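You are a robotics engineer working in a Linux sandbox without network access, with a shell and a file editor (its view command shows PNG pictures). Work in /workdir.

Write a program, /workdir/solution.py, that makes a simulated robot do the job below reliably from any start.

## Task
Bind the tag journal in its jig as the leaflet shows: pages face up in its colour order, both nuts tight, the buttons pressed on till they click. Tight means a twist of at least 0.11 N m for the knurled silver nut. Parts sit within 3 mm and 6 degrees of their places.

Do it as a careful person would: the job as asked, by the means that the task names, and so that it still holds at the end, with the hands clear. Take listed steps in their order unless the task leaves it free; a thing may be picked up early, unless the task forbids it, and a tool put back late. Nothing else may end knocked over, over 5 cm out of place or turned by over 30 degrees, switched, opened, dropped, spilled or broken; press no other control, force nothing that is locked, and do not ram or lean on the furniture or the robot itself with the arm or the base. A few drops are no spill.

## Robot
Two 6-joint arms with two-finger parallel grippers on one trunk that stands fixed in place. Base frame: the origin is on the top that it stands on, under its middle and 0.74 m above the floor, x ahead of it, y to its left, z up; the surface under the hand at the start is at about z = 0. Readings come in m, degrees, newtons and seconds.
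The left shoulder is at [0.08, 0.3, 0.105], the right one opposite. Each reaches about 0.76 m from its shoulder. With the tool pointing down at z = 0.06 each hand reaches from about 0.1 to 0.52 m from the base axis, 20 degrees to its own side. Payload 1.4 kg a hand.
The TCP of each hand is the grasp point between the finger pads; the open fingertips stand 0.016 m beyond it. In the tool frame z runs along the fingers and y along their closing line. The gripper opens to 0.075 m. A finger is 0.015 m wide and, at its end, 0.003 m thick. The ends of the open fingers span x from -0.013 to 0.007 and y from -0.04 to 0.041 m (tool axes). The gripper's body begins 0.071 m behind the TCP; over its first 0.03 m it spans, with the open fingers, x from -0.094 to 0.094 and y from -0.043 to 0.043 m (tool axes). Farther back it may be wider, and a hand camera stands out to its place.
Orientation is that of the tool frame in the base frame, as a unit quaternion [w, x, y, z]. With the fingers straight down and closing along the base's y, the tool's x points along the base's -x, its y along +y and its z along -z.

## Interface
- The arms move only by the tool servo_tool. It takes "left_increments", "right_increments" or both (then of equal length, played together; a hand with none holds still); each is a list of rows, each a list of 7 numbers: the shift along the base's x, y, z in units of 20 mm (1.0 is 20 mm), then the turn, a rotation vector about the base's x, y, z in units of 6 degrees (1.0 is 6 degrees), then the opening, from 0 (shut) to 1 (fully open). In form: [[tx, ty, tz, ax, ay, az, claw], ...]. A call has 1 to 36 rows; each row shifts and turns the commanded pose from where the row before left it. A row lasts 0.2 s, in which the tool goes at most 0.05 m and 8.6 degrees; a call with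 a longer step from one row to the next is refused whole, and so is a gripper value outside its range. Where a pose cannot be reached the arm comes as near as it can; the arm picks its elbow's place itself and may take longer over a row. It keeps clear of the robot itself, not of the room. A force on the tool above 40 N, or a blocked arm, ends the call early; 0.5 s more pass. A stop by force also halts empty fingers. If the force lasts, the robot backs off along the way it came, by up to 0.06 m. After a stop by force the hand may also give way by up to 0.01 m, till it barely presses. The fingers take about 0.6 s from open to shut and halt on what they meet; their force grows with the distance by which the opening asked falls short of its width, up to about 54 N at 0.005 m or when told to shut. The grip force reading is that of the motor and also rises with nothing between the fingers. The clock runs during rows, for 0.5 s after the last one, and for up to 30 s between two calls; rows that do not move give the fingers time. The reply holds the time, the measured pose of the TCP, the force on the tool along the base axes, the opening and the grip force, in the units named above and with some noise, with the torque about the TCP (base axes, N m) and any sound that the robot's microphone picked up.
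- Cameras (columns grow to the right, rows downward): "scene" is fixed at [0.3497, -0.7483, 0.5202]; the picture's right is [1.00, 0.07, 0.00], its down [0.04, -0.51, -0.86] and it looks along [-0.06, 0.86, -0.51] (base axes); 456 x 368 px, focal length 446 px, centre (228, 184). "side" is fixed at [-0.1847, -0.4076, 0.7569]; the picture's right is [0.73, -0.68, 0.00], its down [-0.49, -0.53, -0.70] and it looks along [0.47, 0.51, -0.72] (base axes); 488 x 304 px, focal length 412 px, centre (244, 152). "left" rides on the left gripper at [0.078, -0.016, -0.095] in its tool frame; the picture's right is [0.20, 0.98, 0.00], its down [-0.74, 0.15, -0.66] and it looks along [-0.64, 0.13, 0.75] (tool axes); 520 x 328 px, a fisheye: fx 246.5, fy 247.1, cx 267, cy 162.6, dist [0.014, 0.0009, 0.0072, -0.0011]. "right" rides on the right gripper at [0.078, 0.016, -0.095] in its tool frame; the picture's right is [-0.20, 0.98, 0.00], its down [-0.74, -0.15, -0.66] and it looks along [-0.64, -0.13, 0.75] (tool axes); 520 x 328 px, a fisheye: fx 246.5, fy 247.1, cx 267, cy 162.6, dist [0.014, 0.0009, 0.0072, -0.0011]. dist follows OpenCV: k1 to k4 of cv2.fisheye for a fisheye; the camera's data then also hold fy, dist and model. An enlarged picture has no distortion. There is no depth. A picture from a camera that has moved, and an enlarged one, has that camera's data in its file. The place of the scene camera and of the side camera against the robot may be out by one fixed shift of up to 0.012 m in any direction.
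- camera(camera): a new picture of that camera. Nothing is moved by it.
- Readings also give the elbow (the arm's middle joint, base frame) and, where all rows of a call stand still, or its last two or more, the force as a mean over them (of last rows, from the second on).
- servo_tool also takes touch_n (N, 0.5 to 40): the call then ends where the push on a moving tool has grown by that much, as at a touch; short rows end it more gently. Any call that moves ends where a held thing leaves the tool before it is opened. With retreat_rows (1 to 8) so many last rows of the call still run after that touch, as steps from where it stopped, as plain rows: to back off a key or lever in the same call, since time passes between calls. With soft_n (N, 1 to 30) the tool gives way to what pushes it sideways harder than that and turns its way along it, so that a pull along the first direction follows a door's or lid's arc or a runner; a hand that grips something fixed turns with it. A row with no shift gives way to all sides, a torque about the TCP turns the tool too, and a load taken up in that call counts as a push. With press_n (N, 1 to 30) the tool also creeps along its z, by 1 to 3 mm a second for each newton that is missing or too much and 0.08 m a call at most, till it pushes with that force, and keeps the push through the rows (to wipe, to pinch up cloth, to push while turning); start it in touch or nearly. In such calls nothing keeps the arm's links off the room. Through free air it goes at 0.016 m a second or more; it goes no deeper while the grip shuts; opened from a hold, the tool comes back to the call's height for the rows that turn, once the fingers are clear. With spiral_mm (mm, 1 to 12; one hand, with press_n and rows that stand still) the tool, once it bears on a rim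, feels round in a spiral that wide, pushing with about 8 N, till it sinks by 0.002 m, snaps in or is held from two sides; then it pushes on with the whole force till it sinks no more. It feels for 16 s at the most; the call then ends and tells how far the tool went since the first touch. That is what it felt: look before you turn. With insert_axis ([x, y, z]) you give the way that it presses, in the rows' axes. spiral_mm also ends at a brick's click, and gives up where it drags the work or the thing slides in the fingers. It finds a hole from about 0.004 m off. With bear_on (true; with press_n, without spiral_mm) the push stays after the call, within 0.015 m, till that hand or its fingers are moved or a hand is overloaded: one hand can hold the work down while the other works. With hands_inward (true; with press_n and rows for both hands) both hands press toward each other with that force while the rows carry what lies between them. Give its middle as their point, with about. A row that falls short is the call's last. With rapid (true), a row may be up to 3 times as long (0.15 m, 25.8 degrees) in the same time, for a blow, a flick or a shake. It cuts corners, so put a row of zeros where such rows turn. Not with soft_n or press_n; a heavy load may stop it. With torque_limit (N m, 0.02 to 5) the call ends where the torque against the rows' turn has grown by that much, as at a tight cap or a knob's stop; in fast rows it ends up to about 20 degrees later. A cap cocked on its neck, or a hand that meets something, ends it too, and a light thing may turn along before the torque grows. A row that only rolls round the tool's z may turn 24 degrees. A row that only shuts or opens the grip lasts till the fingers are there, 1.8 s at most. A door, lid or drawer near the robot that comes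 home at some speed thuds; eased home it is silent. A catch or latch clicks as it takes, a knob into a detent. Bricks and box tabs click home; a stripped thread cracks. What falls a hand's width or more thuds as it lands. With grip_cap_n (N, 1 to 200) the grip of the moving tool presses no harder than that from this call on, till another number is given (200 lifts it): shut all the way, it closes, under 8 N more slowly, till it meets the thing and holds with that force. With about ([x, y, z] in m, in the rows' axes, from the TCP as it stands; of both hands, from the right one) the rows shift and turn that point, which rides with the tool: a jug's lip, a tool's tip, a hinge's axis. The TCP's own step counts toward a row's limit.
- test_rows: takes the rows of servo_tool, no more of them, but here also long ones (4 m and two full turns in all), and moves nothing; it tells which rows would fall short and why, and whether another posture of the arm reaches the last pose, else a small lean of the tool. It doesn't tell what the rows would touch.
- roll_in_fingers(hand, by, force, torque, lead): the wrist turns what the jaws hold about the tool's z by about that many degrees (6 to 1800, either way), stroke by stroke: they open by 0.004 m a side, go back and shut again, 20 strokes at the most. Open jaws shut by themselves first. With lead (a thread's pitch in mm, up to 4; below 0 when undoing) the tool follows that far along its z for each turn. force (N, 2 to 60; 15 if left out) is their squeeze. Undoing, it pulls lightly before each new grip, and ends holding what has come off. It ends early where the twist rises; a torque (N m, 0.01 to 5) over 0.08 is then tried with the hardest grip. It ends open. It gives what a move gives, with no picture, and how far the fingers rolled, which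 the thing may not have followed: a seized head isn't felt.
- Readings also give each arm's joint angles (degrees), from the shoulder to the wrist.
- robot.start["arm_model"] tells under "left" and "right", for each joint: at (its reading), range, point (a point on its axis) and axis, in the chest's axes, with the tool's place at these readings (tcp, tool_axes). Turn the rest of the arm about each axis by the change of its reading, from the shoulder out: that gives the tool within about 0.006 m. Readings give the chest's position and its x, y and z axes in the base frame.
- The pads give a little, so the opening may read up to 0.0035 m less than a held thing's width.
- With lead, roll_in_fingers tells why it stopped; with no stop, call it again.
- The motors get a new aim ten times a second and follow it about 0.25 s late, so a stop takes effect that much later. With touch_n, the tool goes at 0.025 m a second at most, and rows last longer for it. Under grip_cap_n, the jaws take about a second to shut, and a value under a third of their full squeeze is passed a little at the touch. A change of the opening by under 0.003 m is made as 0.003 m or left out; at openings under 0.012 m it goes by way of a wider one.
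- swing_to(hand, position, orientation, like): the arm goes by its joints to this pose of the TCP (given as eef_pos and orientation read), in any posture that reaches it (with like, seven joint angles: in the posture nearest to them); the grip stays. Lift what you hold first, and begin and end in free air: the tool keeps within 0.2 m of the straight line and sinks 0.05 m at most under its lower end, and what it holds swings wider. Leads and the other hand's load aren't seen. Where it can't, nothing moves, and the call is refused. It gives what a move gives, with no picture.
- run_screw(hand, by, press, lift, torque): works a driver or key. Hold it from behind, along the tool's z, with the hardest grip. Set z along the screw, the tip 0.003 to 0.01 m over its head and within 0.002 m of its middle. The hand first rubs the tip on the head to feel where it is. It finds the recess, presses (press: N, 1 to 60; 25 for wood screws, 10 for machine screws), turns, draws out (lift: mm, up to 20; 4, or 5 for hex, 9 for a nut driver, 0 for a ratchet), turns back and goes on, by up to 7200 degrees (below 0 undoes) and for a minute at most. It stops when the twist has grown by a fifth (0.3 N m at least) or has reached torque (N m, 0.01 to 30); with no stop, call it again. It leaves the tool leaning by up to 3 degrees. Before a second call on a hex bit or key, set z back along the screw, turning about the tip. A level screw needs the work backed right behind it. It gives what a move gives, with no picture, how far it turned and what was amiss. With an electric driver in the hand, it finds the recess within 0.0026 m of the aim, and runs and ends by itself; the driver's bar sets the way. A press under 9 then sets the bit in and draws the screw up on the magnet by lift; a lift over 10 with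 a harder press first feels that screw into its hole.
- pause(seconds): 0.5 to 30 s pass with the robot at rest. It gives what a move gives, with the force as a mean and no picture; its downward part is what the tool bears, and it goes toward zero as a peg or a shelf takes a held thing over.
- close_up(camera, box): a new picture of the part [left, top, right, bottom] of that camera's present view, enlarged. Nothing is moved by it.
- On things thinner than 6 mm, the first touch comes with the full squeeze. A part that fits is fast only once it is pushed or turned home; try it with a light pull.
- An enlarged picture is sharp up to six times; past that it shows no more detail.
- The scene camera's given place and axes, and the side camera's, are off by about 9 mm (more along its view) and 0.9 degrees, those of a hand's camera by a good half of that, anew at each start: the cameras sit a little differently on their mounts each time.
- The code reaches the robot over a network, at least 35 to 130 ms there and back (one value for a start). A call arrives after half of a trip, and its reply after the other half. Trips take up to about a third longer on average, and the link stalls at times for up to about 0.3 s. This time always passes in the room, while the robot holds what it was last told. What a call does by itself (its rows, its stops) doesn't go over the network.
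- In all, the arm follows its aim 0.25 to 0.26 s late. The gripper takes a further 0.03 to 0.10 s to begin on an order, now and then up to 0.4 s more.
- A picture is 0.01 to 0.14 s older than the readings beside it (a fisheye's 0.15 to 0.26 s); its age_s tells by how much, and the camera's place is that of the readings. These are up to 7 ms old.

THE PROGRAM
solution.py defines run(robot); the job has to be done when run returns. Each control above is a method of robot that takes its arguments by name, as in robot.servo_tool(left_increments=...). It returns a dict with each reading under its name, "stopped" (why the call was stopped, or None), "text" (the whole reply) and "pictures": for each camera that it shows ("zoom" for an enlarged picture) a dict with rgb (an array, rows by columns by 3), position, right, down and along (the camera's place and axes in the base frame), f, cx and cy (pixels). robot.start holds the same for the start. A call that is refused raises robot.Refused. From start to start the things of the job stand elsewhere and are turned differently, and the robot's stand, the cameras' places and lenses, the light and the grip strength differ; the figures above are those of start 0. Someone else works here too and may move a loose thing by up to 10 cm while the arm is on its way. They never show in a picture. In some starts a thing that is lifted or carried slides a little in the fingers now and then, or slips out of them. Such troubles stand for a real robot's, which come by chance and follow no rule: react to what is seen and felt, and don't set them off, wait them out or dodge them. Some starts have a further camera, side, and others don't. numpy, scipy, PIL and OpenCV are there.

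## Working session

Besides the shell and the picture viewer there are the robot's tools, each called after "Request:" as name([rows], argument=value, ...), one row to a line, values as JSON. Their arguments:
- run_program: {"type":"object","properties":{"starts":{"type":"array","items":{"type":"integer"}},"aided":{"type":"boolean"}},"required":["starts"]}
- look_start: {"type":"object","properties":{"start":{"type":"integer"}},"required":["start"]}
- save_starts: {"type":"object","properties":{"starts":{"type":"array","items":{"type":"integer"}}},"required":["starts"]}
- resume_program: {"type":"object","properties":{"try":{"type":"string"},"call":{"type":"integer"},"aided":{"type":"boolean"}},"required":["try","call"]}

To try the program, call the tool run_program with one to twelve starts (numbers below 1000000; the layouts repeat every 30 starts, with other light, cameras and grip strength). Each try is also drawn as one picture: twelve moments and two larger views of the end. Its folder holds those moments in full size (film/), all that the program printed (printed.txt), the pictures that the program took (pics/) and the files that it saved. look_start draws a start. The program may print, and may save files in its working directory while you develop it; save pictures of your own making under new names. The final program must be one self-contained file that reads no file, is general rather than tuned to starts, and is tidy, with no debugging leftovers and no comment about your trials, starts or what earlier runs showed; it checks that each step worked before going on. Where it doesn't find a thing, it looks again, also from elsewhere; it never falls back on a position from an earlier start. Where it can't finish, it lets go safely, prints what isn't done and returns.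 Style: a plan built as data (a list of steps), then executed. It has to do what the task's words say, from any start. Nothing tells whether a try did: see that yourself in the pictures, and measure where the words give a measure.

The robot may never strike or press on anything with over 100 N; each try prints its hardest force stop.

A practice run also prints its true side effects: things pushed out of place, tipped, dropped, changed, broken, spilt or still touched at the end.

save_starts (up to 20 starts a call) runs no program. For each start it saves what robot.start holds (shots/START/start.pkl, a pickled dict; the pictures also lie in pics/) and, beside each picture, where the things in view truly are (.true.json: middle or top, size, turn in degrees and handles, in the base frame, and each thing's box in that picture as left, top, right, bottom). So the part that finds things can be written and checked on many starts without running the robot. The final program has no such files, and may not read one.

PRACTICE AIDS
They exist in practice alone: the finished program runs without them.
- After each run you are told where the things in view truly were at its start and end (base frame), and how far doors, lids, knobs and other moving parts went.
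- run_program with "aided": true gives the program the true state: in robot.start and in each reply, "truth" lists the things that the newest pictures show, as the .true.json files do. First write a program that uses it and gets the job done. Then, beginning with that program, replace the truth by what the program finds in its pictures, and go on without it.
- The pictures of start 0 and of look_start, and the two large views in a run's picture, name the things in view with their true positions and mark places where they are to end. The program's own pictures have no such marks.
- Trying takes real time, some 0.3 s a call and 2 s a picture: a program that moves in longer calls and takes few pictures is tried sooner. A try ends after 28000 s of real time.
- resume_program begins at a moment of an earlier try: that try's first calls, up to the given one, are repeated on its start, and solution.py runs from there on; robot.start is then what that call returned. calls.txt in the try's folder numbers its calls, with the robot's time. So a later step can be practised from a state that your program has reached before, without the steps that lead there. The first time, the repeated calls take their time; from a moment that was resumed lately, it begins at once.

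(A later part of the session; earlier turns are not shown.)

View /workdir/pics/m.png

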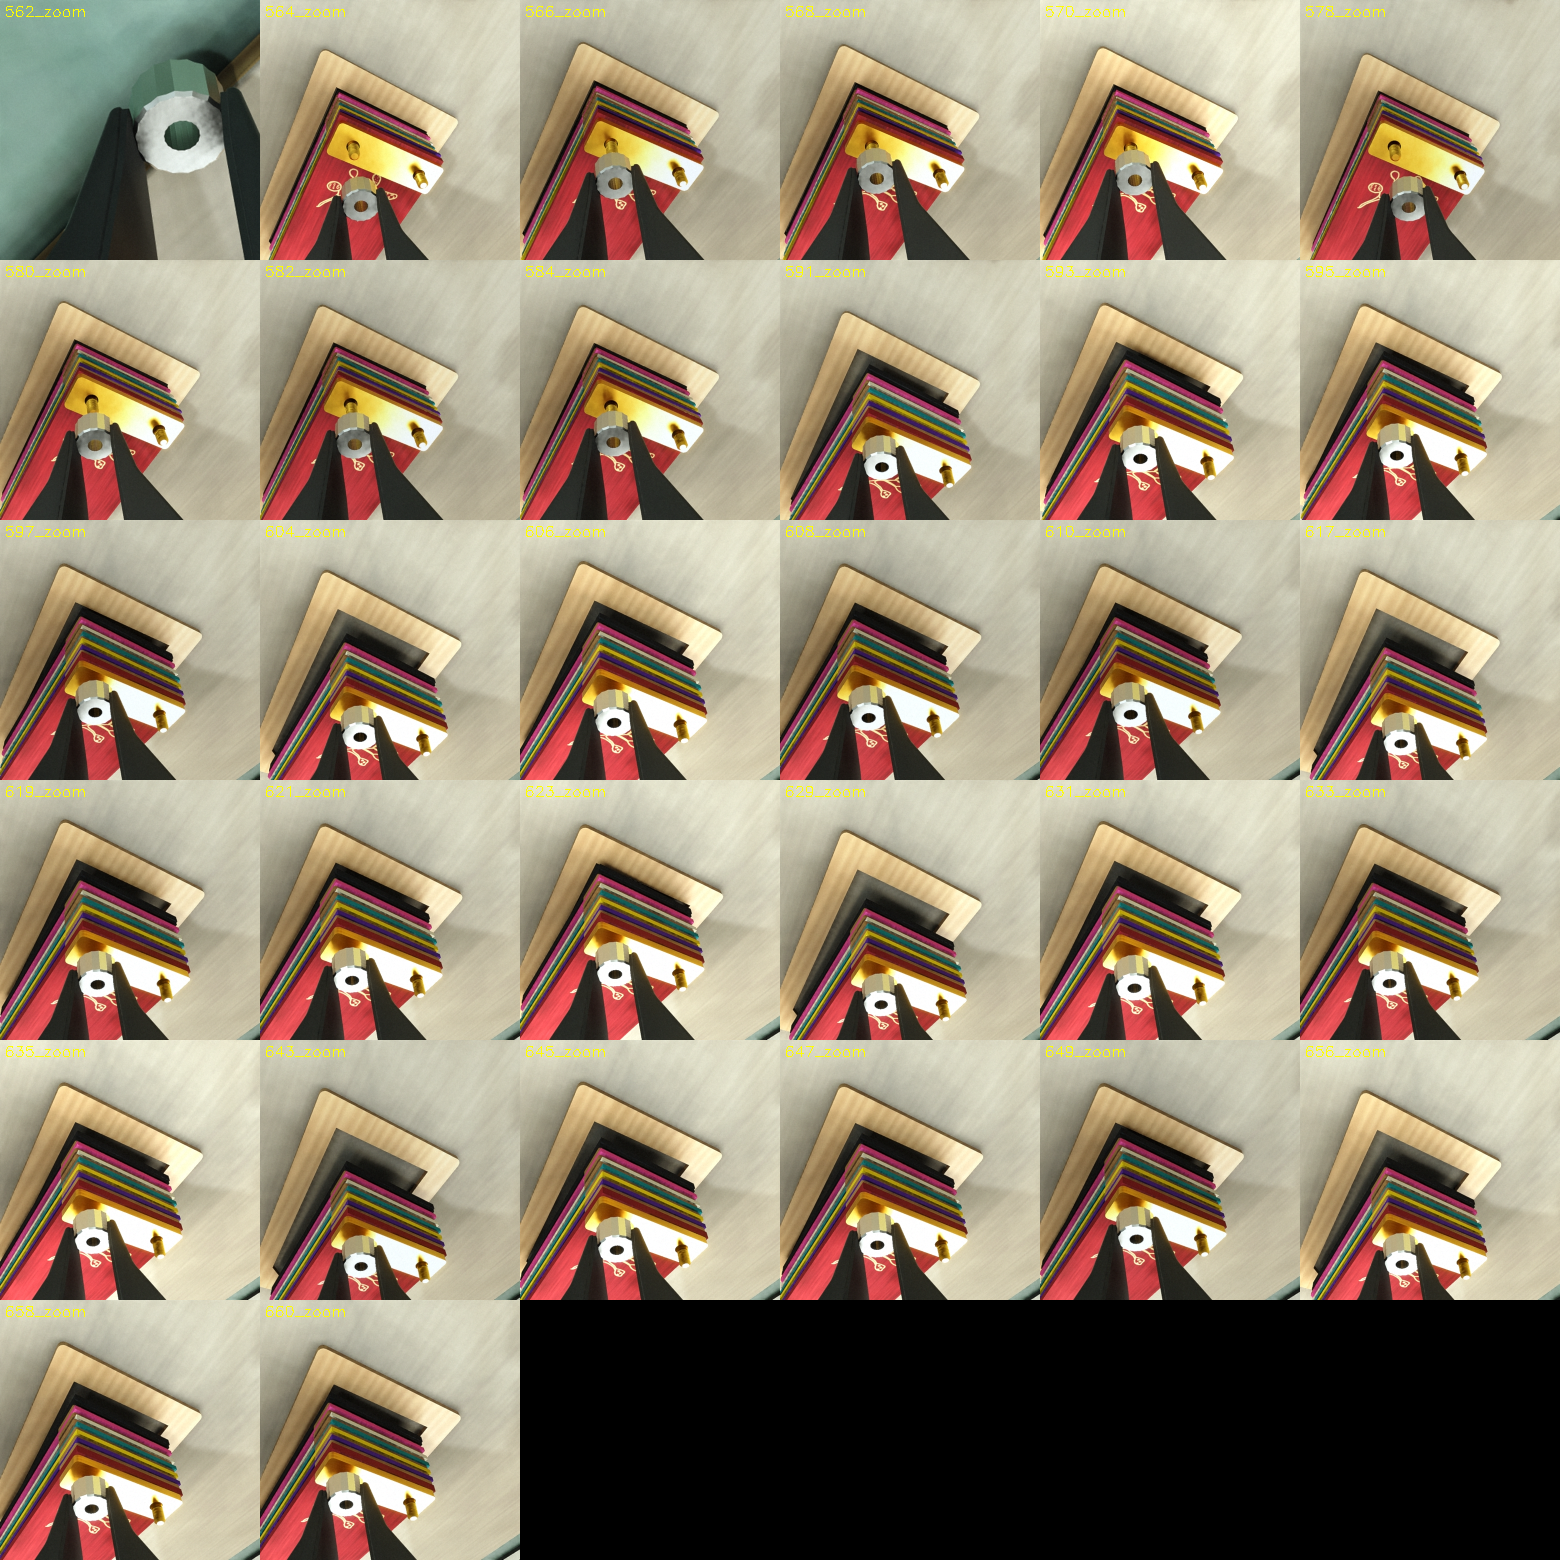

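```bash
cd /workdir && cat src/e_arm.py; sed -n 1,200p src/f_bench.py
```

```text
# ---------------------------------------------------------------- one arm

FULL_OPENING, HARDEST_GRIP = 75 * MM, 200
FINGERTIPS, PAD = np.array([(-4.8, 0, 16), (7, 0, 16)]) * MM, np.array([1, 0, 13.5]) * MM
CLEAR_HEIGHT = 82 * MM                          # of the lowest point of a hand and its load, on the way
ROW_UNITS = np.array([20 * MM] * 3 + [6 * DEG] * 3)
WRIST_FRICTION = 0.06                           # N m
FAST, SLOW, CREEP = 28 * MM, 6 * MM, 1 * MM     # way per row


def line(a, b, spacing, turning=8.4 * DEG):
    """Evenly spaced poses after a, up to b."""
    step = between(a, b)
    count = int(np.ceil(max(np.linalg.norm(step[:3]) / spacing, np.linalg.norm(step[3:]) / turning, 1)))
    return [nudged(a, step * k / count) for k in range(1, count + 1)]


class Arm:
    """One arm with its gripper and camera. Goals are true poses of the tool."""

    def __init__(self, robot, side, belief):
        self.robot, self.side, self.sense = robot, side, 1 if side == "left" else -1
        self.chain = Chain(robot.start["arm_model"][side], np.array(robot.start["chest position"]))
        self.body, self.balls = body_shape(self.sense), hand_balls(self.sense)
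        self.lens = Picture(robot.start["pictures"][side])
        self.reply, self.latched = robot.start, False
        self.claw, self.span, self.held = 1.0, 0.0, None
        self.aim, self.drift = self._reported(), np.zeros(6)
        self.geometry = Geometry(self.chain, belief, self.aim, self.lens.read)

    # -------- sensing

    def reading(self, name):
        return self.reply[f"{self.side}_{name}"]

    def _reported(self):
        return pose(self.reading("eef_pos"), Rotation.from_quat(np.roll(self.reading("orientation"), -1)).as_matrix())

    @property
    def tool(self):
        return self.geometry.tool

    @property
    def thrust(self):
        """The upward force on the tool."""
        return self.reply.get(f"{self.side}_mean force", self.reading("force"))[2]

    @property
    def twist(self):
        """The torque against a clockwise turn of the tool."""
        return self.reading("moment")[2] - WRIST_FRICTION

    @property
    def sideways_lag(self):
        """How far the tool stays beside its command."""
        return np.linalg.norm(between(self.aim, self.geometry.read)[:2])

    def grips(self, thing):
        """Whether the fingers have closed squarely on the thing."""
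        return -4.5 * MM < self.span - thing.kind.width < 3 * MM

    @property
    def lost_hold(self):
        return self.held and (self.reading("opening") < 0.55 * self.span or "left the tool" in self.reply["text"])

    def _ask(self, control, **arguments):
        try:
            reply = control(**arguments)
        except self.robot.Refused as refusal:
            raise Trouble(f"the robot refused: {refusal}") from refusal
        heard = str(reply.get("heard"))     # a catch snaps or clicks as it takes, and pops as it lets go
        self.latched = self.latched + heard.count("snap") + heard.count("click") > heard.count("pop")
        return reply

    def picture(self, box=None):
        """A new picture from the hand's camera, or of a box in its view."""
        if box:
            picture = Picture(self._ask(self.robot.close_up, camera=self.side, box=box)["pictures"]["zoom"])
        else:
            picture = Picture(self._ask(self.robot.camera, camera=self.side)["pictures"][self.side])
        self.geometry.follow(picture.read @ inverse(self.geometry.drawn_mount))
        self.drift = between(self._reported(), self.geometry.read)
        return picture

    # -------- reach

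    def _room(self, read):
        """About how far the hand is from the robot's body."""
        return (self.body.distance(apply(read, self.balls[:, :3])) - self.balls[:, 3]).min()

    def _leeway(self, read):
        """How far the arm is from its joints' ends and from the robot's body; a millimetre counts as a degree."""
        return min(self.chain.slack(read), (self._room(read) / MM + 6) * DEG)

    def clears_body(self, goal):
        """Whether the robot lets the hand go to the goal and a little beyond; it is asked where that is in doubt."""
        if self._room(goal) > 40 * MM:
            return True
        way = self._way(raised(goal, 50 * MM))
        end = self.geometry.reading_for(goal)
        round_it = [shifted(end, axis * 6 * MM) for axis in (EZ, EX, EY, -EX, -EY, -EZ)]
        rows = self._rows(way[::-1][::1 + len(way) // 8][::-1] + round_it)
        return "robot's body" not in self._ask(self.robot.test_rows, **rows)["text"]

    def slack(self, goal):
        rough = self._leeway(goal)
        return self._leeway(self.geometry.reading_for(goal, rounds=1)) if -10 * DEG < rough < 40 * DEG else rough

    def easy_heading(self, place):
        """The heading with which the hand's roll is in the middle of its range at that place."""
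        x, y, _ = self.chain.points[0] - place
        return np.arctan2(y, x)

    def _eased(self, read):
        """The pose, rolled and leant as little as is needed to keep within the arm's leeway."""
        read = self.chain.unrolled(read, 2.5 * DEG)
        axis = unit(np.cross(EZ, read[:3, 3] - self.chain.points[0]))
        leant = (nudged(read, np.r_[0, 0, 0, axis * angle * DEG]) for angle in sorted(range(-50, 51, 2), key=abs))
        return next((T for T in leant if self._leeway(T) > 2 * DEG), read)

    def _skirting(self, path, room):
        """The path, bowed sideways as little as is needed to leave the robot's body that much room."""
        shares, best = np.sqrt(1 - np.linspace(-1, 1, len(path)) ** 2), (-np.inf, path)
        for x, y in np.vstack([(0, 0)] + [ring(0, 0, size * MM, 12) for size in (25, 50, 80, 120)]):
            if best[0] < room:
                bowed = [shifted(T, share * np.array([x, y, 0])) for T, share in zip(path, shares)]
                best = max(best, (min(map(self._room, bowed[1:-1]), default=room), bowed), key=lambda entry: entry[0])
        return best[1]

    def lowest(self, T):
        """The height of the lowest point of the fingers and of what they hold, with the tool at T."""
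        load = [apply(self.held.local, self.held.shape.corners)] if self.held else []
        return apply(T, np.vstack([FINGERTIPS] + load))[:, 2].min()

    def above(self, T, height):
        return raised(T, max(0.0, height - self.lowest(T)))

    # -------- moving

    def _rows(self, path):
        steps = (between(a, b) / ROW_UNITS for a, b in zip([self.aim] + path, path))
        return {f"{self.side}_increments": [step.tolist() + [self.claw] for step in steps]}

    def _servo(self, path, **options):
        """Commands these poses, one a row. Tells whether nothing ended that early."""
        for first in range(0, len(path), 36):
            part = path[first:first + 36]
            self.reply = self._ask(self.robot.servo_tool, **self._rows(part), **options)
            self.geometry.follow(nudged(self._reported(), self.drift))
            cut_short = bool(self.reply["stopped"]) or "out of reach" in self.reply["text"]
            self.aim = self.geometry.read if cut_short else part[-1]
            if self.lost_hold:
                raise Trouble(f"the {self.held.name} slipped out of the fingers")
            if cut_short:
                return False
        return True

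    def follow(self, goals, speed=SLOW, **options):
        """Goes through the goals, whatever it touches, and comes to rest. It leans to those that are too far."""
        path = [self.aim]
        for read in map(self.geometry.reading_for, goals):
            reachable = self.chain.slack(read) > -1 * DEG
            path += line(path[-1], read if reachable else self._eased(read), speed)
        return self._servo(path[1:] + path[-1:] * 2, **options)

    def _allow_for_lag(self):
        """Half of what the arm stays off its command in free air is made up for in the next move."""
        self.aim = nudged(self.aim, between(self.aim, self.geometry.read) / 2)

    def glide(self, *goals, speed=SLOW):
        """Goes through the goals in free air."""
        self.follow(goals, speed)
        self._allow_for_lag()

    def push(self, over, step):
        """Goes or presses down by a short step, steering back over that pose."""
        way = 0.6 * between(self.tool, over)
        way[2] = -step
        path = line(self.aim, nudged(self.aim, way), CREEP)
        self._servo(path + path[-1:] * 2)

    def progress(self, stroke):
        """The number of the stroke's pose that is turned most nearly like the tool."""
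        return int(np.argmin([np.linalg.norm(between(T, self.tool)[3:]) for T in stroke]))

    def wind(self, stroke, resistance):
        """Turns through a stroke and yields the twists felt: in one go while it runs free, else bit by bit."""
        here, free = 0, False
        while here < len(stroke) - 1:
            if free:
                finished = self.follow(stroke[here + 1:], torque_limit=resistance)
                here, free = len(stroke) if finished else max(here, self.progress(stroke)), False
            else:
                self.follow(stroke[here + 1:here + 4])
                here, free = here + 3, self.twist < 0.7 * resistance
            yield self.twist

    def _way(self, goal, room=20 * MM):
        """The path up, across above everything, and down to the goal or the nearest lean that reaches it."""
        up, over = (self.geometry.reading_for(self.above(T, CLEAR_HEIGHT)) for T in (self.tool, goal))
        start, finish = (self.chain.joints_for(self._eased(T)) for T in (up, over))
        across = [self.above(self.chain.forward(joints)[0], min(self.lowest(up), self.lowest(over)))
                  for joints in np.linspace(start, finish, 2 + int(np.abs(finish - start).max() / (6 * DEG)))]
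        across = self._skirting(across, room)
        end, path = self.geometry.reading_for(goal), [self.aim]
        for T in line(self.aim, up, FAST / 2) + across + [over] + line(over, end, FAST / 2) + [end] * 2:
            path += line(path[-1], self._eased(T), FAST)
        return path[1:]

    def travel(self, goal):
        for allowed, room in ((6, 20), (9, 35), (14, 55)):
            arrived = self._servo(self._way(goal, room * MM))
            if arrived and within(self.aim, self.geometry.read, allowed * MM, 0.7 * allowed * DEG):
                self._allow_for_lag()
                return
            self._servo([self.aim] * 3)
            self.aim = self.geometry.read
        raise Trouble(f"the {self.side} arm did not get where it was to go")

    def open(self, width=FULL_OPENING):
        claw = float(min(width / FULL_OPENING, 1.0))
        if claw != self.claw:
            self.claw = claw
            self._servo([self.aim] * 3)

    def grip(self, force):
        self.claw = 0.0
        self._servo([self.aim] * 5, grip_cap_n=force)
        self.span = self.reading("opening")


# ---------------------------------------------------------------- the things on the bench

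class Thing:
    """Something that has been seen. Its pose is kept in the tool's frame while an arm holds it."""

    def __init__(self, name, shape, local=np.eye(4), holder=None):
        self.name, self.shape, self.local, self.holder = name, shape, local, holder
        self.levelled, self.fitted, self.votes = False, False, Counter({name: 0.5})

    def correct(self, step):
        self.local = nudged(self.local, step)

    @property
    def kind(self):
        return PARTS[self.name].kind

    @property
    def round(self):
        return self.shape.symmetry == 0

    @property
    def small(self):
        return self.shape.symmetry != 1

    @property
    def loose(self):
        return not (self.holder or self.fitted)

    @property
    def pose(self):
        return self.holder.tool @ self.local if self.holder else self.local

    @property
    def middle(self):
        return apply(self.pose, self.shape.middle)

    @property
    def corners(self):
        return apply(self.pose, self.shape.corners)

    def slopes(self):
        if not self.holder:
            return [(self, np.eye(6))]
        return self.holder.geometry.slopes(self.pose[:3, 3]) + [(self, rotated(self.holder.tool[:3, :3]))]

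    def judge(self, colour):
        """One view can deceive, so all views of a plate have a say in which of its family it is."""
        self.votes.update({name: 1 if name in DULL else 3 for name, part in PARTS.items()
                           if part.kind in self.kind.family and looks_like(name, colour)})
        self.name = max(self.votes, key=self.votes.get)
        self.shape = self.kind.shape

    def gap(self, points):
        """How far the points are from the thing's outline, seen from above it."""
        flat, corners = apply(inverse(self.pose), points)[..., :2], self.shape.corners[:, :2]
        return np.linalg.norm(flat - flat.clip(corners.min(0), corners.max(0)), axis=-1)


# How far a thing may have moved since it was last seen: not at all, or hardly, a little and much.
UNMOVED = [np.zeros((6, 6))]
MOVED = [spread(0.15 * MM, 0.3 * DEG), spread(1.5 * MM, 3 * DEG), spread(4 * MM, 10 * DEG)]
FAIR_MATCH = 0.62
FARTHEST_MATCH = 18 * MM        # of a small part; what is matched farther off may be its neighbour


class Bench:
    """Keeps track of the parts with the hands' cameras."""

    def __init__(self, robot):
        self.belief = Belief()
        self.arms = [Arm(robot, side, self.belief) for side in ("left", "right")]
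        self.things, self.stands, self.lost, self.fingers = [], [], {}, {}
        for arm in self.arms:
            self.fingers[arm] = Thing("fingers", fingers_shape(FULL_OPENING), holder=arm)
            self.belief.renew(self.fingers[arm], spread(0.2 * MM, 0.3 * DEG))

    def named(self, name):
        return [thing for thing in self.things if thing.name == name]

    @property
    def jig(self):
        return self.named("jig")[0]

    def park(self, arm):
        if arm.tool[1, 3] * arm.sense < 0.42 or arm.tool[2, 3] < 0.11:
            arm.travel(pose((0.27, 0.46 * arm.sense, 0.125), hand_down(120 * DEG * arm.sense)))

    def make_way_for(self, arm):
        self.park(self.arms[arm is self.arms[0]])

    # -------- bookkeeping

    def add(self, name, T, covariance, arm):
        """Notes a part that the arm's camera sees at the pose T."""
        thing = Thing(name, PARTS[name].kind.shape, T)
        self.things.append(thing)
        self.belief.renew(thing, covariance)
        self.belief.recast(thing, thing.slopes() + arm.geometry.camera_slopes(T[:3, 3]))
        return thing

    def forget(self, thing):
        self.hand_over(thing, None)
        self.lost[thing.name] = thing.middle
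        self.things.remove(thing)
        self.belief.drop(thing)

    def doubt(self, suspect):
        """Forgets the loose things that are suspect, so that they are looked for afresh."""
        for thing in [thing for thing in self.things if thing.loose and thing.name != "jig" and suspect(thing)]:
            self.forget(thing)

    def drop_doubles(self):
        """Both arms may have noted the same part; once that shows, it is kept only once."""
        loose = [thing for thing in self.things if thing.loose]
        doubles = [second for first, second in itertools.combinations(loose, 2)
                   if first.name == second.name and np.linalg.norm(first.middle - second.middle) < 8 * MM]
        self.doubt(lambda thing: thing in doubles)

    def hand_over(self, thing, holder):
        """From now on the thing goes with that arm's tool, or, with None, stays where it is."""
        T, slopes = thing.pose, thing.slopes()
        if thing.holder:
            thing.holder.held = None
        if holder:
            holder.held = thing
            slopes = through(rotated(holder.tool[:3, :3].T),
                             slopes + through(-np.eye(6), holder.geometry.slopes(T[:3, 3])))
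        thing.holder, thing.local, thing.levelled = holder, inverse(holder.tool) @ T if holder else T, False
        self.belief.recast(thing, slopes)

    def attach(self, thing, base, place, covariance):
        """From now on the thing is taken to sit at that place on the base, give or take."""
        thing.local, thing.fitted = base.pose @ place, True
        self.belief.renew(thing, covariance)
        self.belief.recast(thing, thing.slopes() + through(carried(base.pose[:3, :3] @ place[:3, 3]), base.slopes()))

    def unsettle(self, thing, covariance):
        self.belief.renew(thing, covariance, kept=1.0)

    # -------- measuring

    def view(self, arm, picture, subject=None):
        blockers = [(fingers_shape(arm.reading("opening")), arm.tool)]
        blockers += [(thing.shape, thing.pose) for thing in self.things if thing is not subject and not thing.loose]
        if not subject or subject.name not in ("jig", "posts"):
            blockers += [(JIG.shape, jig.pose) for jig in self.named("jig")]
        return View(picture, arm.geometry.camera, blockers)

    def zoom(self, arm, points, margin=8):
        """An enlarged picture of the part of the camera's view in which the points lie."""
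        pixels = arm.lens.project(apply(inverse(arm.geometry.camera), points)).clip(20, arm.lens.size - 20)
        middle, half = (pixels.min(0) + pixels.max(0)) / 2, np.maximum(np.ptp(pixels, axis=0) / 2 + margin, 36)
        return arm.picture(np.clip([middle - half, middle + half], 0, arm.lens.size).astype(int).ravel().tolist())

    def observe(self, arm, picture, thing, moves=UNMOVED, least=FAIR_MATCH, share=0.1):
        """Learns from the thing's edges in the picture. Tells if it is there; None if it is out of view."""
        view, place = self.view(arm, picture, thing), thing.pose[:3, 3]
        slopes = thing.slopes() + through(-np.eye(6), arm.geometry.camera_slopes(place))
        sight = place - view.eye
        pixel = np.linalg.norm(sight) / picture.focal[0]
        blur, wobble = (0.1 * MM + 0.7 * pixel, 2.5 * DEG) if thing.round else (0.06 * MM + 0.25 * pixel, 0.1 * DEG)
        floor = deepened(spread(blur, wobble), sight, 0.001 + blur / np.ptp(thing.shape.corners[:, 1]))
        best, top_merit = None, 0.0
        for rank, move in enumerate(moves):
            sighting = view.fit(thing.shape, thing.pose, 2 * (self.belief.doubt(slopes) + floor + move))
            if sighting is None or sighting.share < share:
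                if rank == 0:
                    return None
                continue
            if thing.small and not within(sighting.pose, thing.pose, FARTHEST_MATCH, np.inf):
                continue
            share = max(share, 0.7 * sighting.share)
            sizes, ways = np.linalg.eigh(sighting.information)
            root = (ways * np.sqrt(sizes.clip(1e-3))).T
            residual = root @ between(thing.pose, sighting.pose) + np.linalg.solve(root.T, sighting.pull)
            noise = np.eye(6) + root @ floor @ root.T
            surprise = self.belief.surprise(through(root, slopes), residual, noise + root @ move @ root.T)
            merit = sighting.quality - 0.04 * rank - 0.003 * surprise
            if sighting.quality > least + 0.05 * rank and surprise < 50 and merit > top_merit:
                best, top_merit = (rank, through(root, slopes), residual, noise), merit
            if top_merit > 0.88 and surprise < 15:
                break
        if best is None:
            return False
        self.unsettle(thing, moves[best[0]])
        self.belief.learn(*best[1:])
        if thing.loose and (best[0] or not thing.levelled):
            self._level(thing)
        if thing.loose and not thing.levelled:
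            self._unsink(thing)
        if thing.loose and thing.kind in (PAGE, SPACER, BAR):
            thing.judge(own_colour(view, thing.kind, thing.pose))
        return True

    def _level(self, thing):
        """Takes the thing to lie flat on one of the bench's levels, once only one of them suits it."""
        slopes, noise = [(thing, np.eye(6)[2:5])], spread(0.4 * MM, 0.15 * DEG)[2:5, 2:5]
        levels = [JIG_TOP] if thing.name == "jig" else [TABLE_TOP, BOARD_TOP] + [STAND_TOP] * (not thing.round)
```

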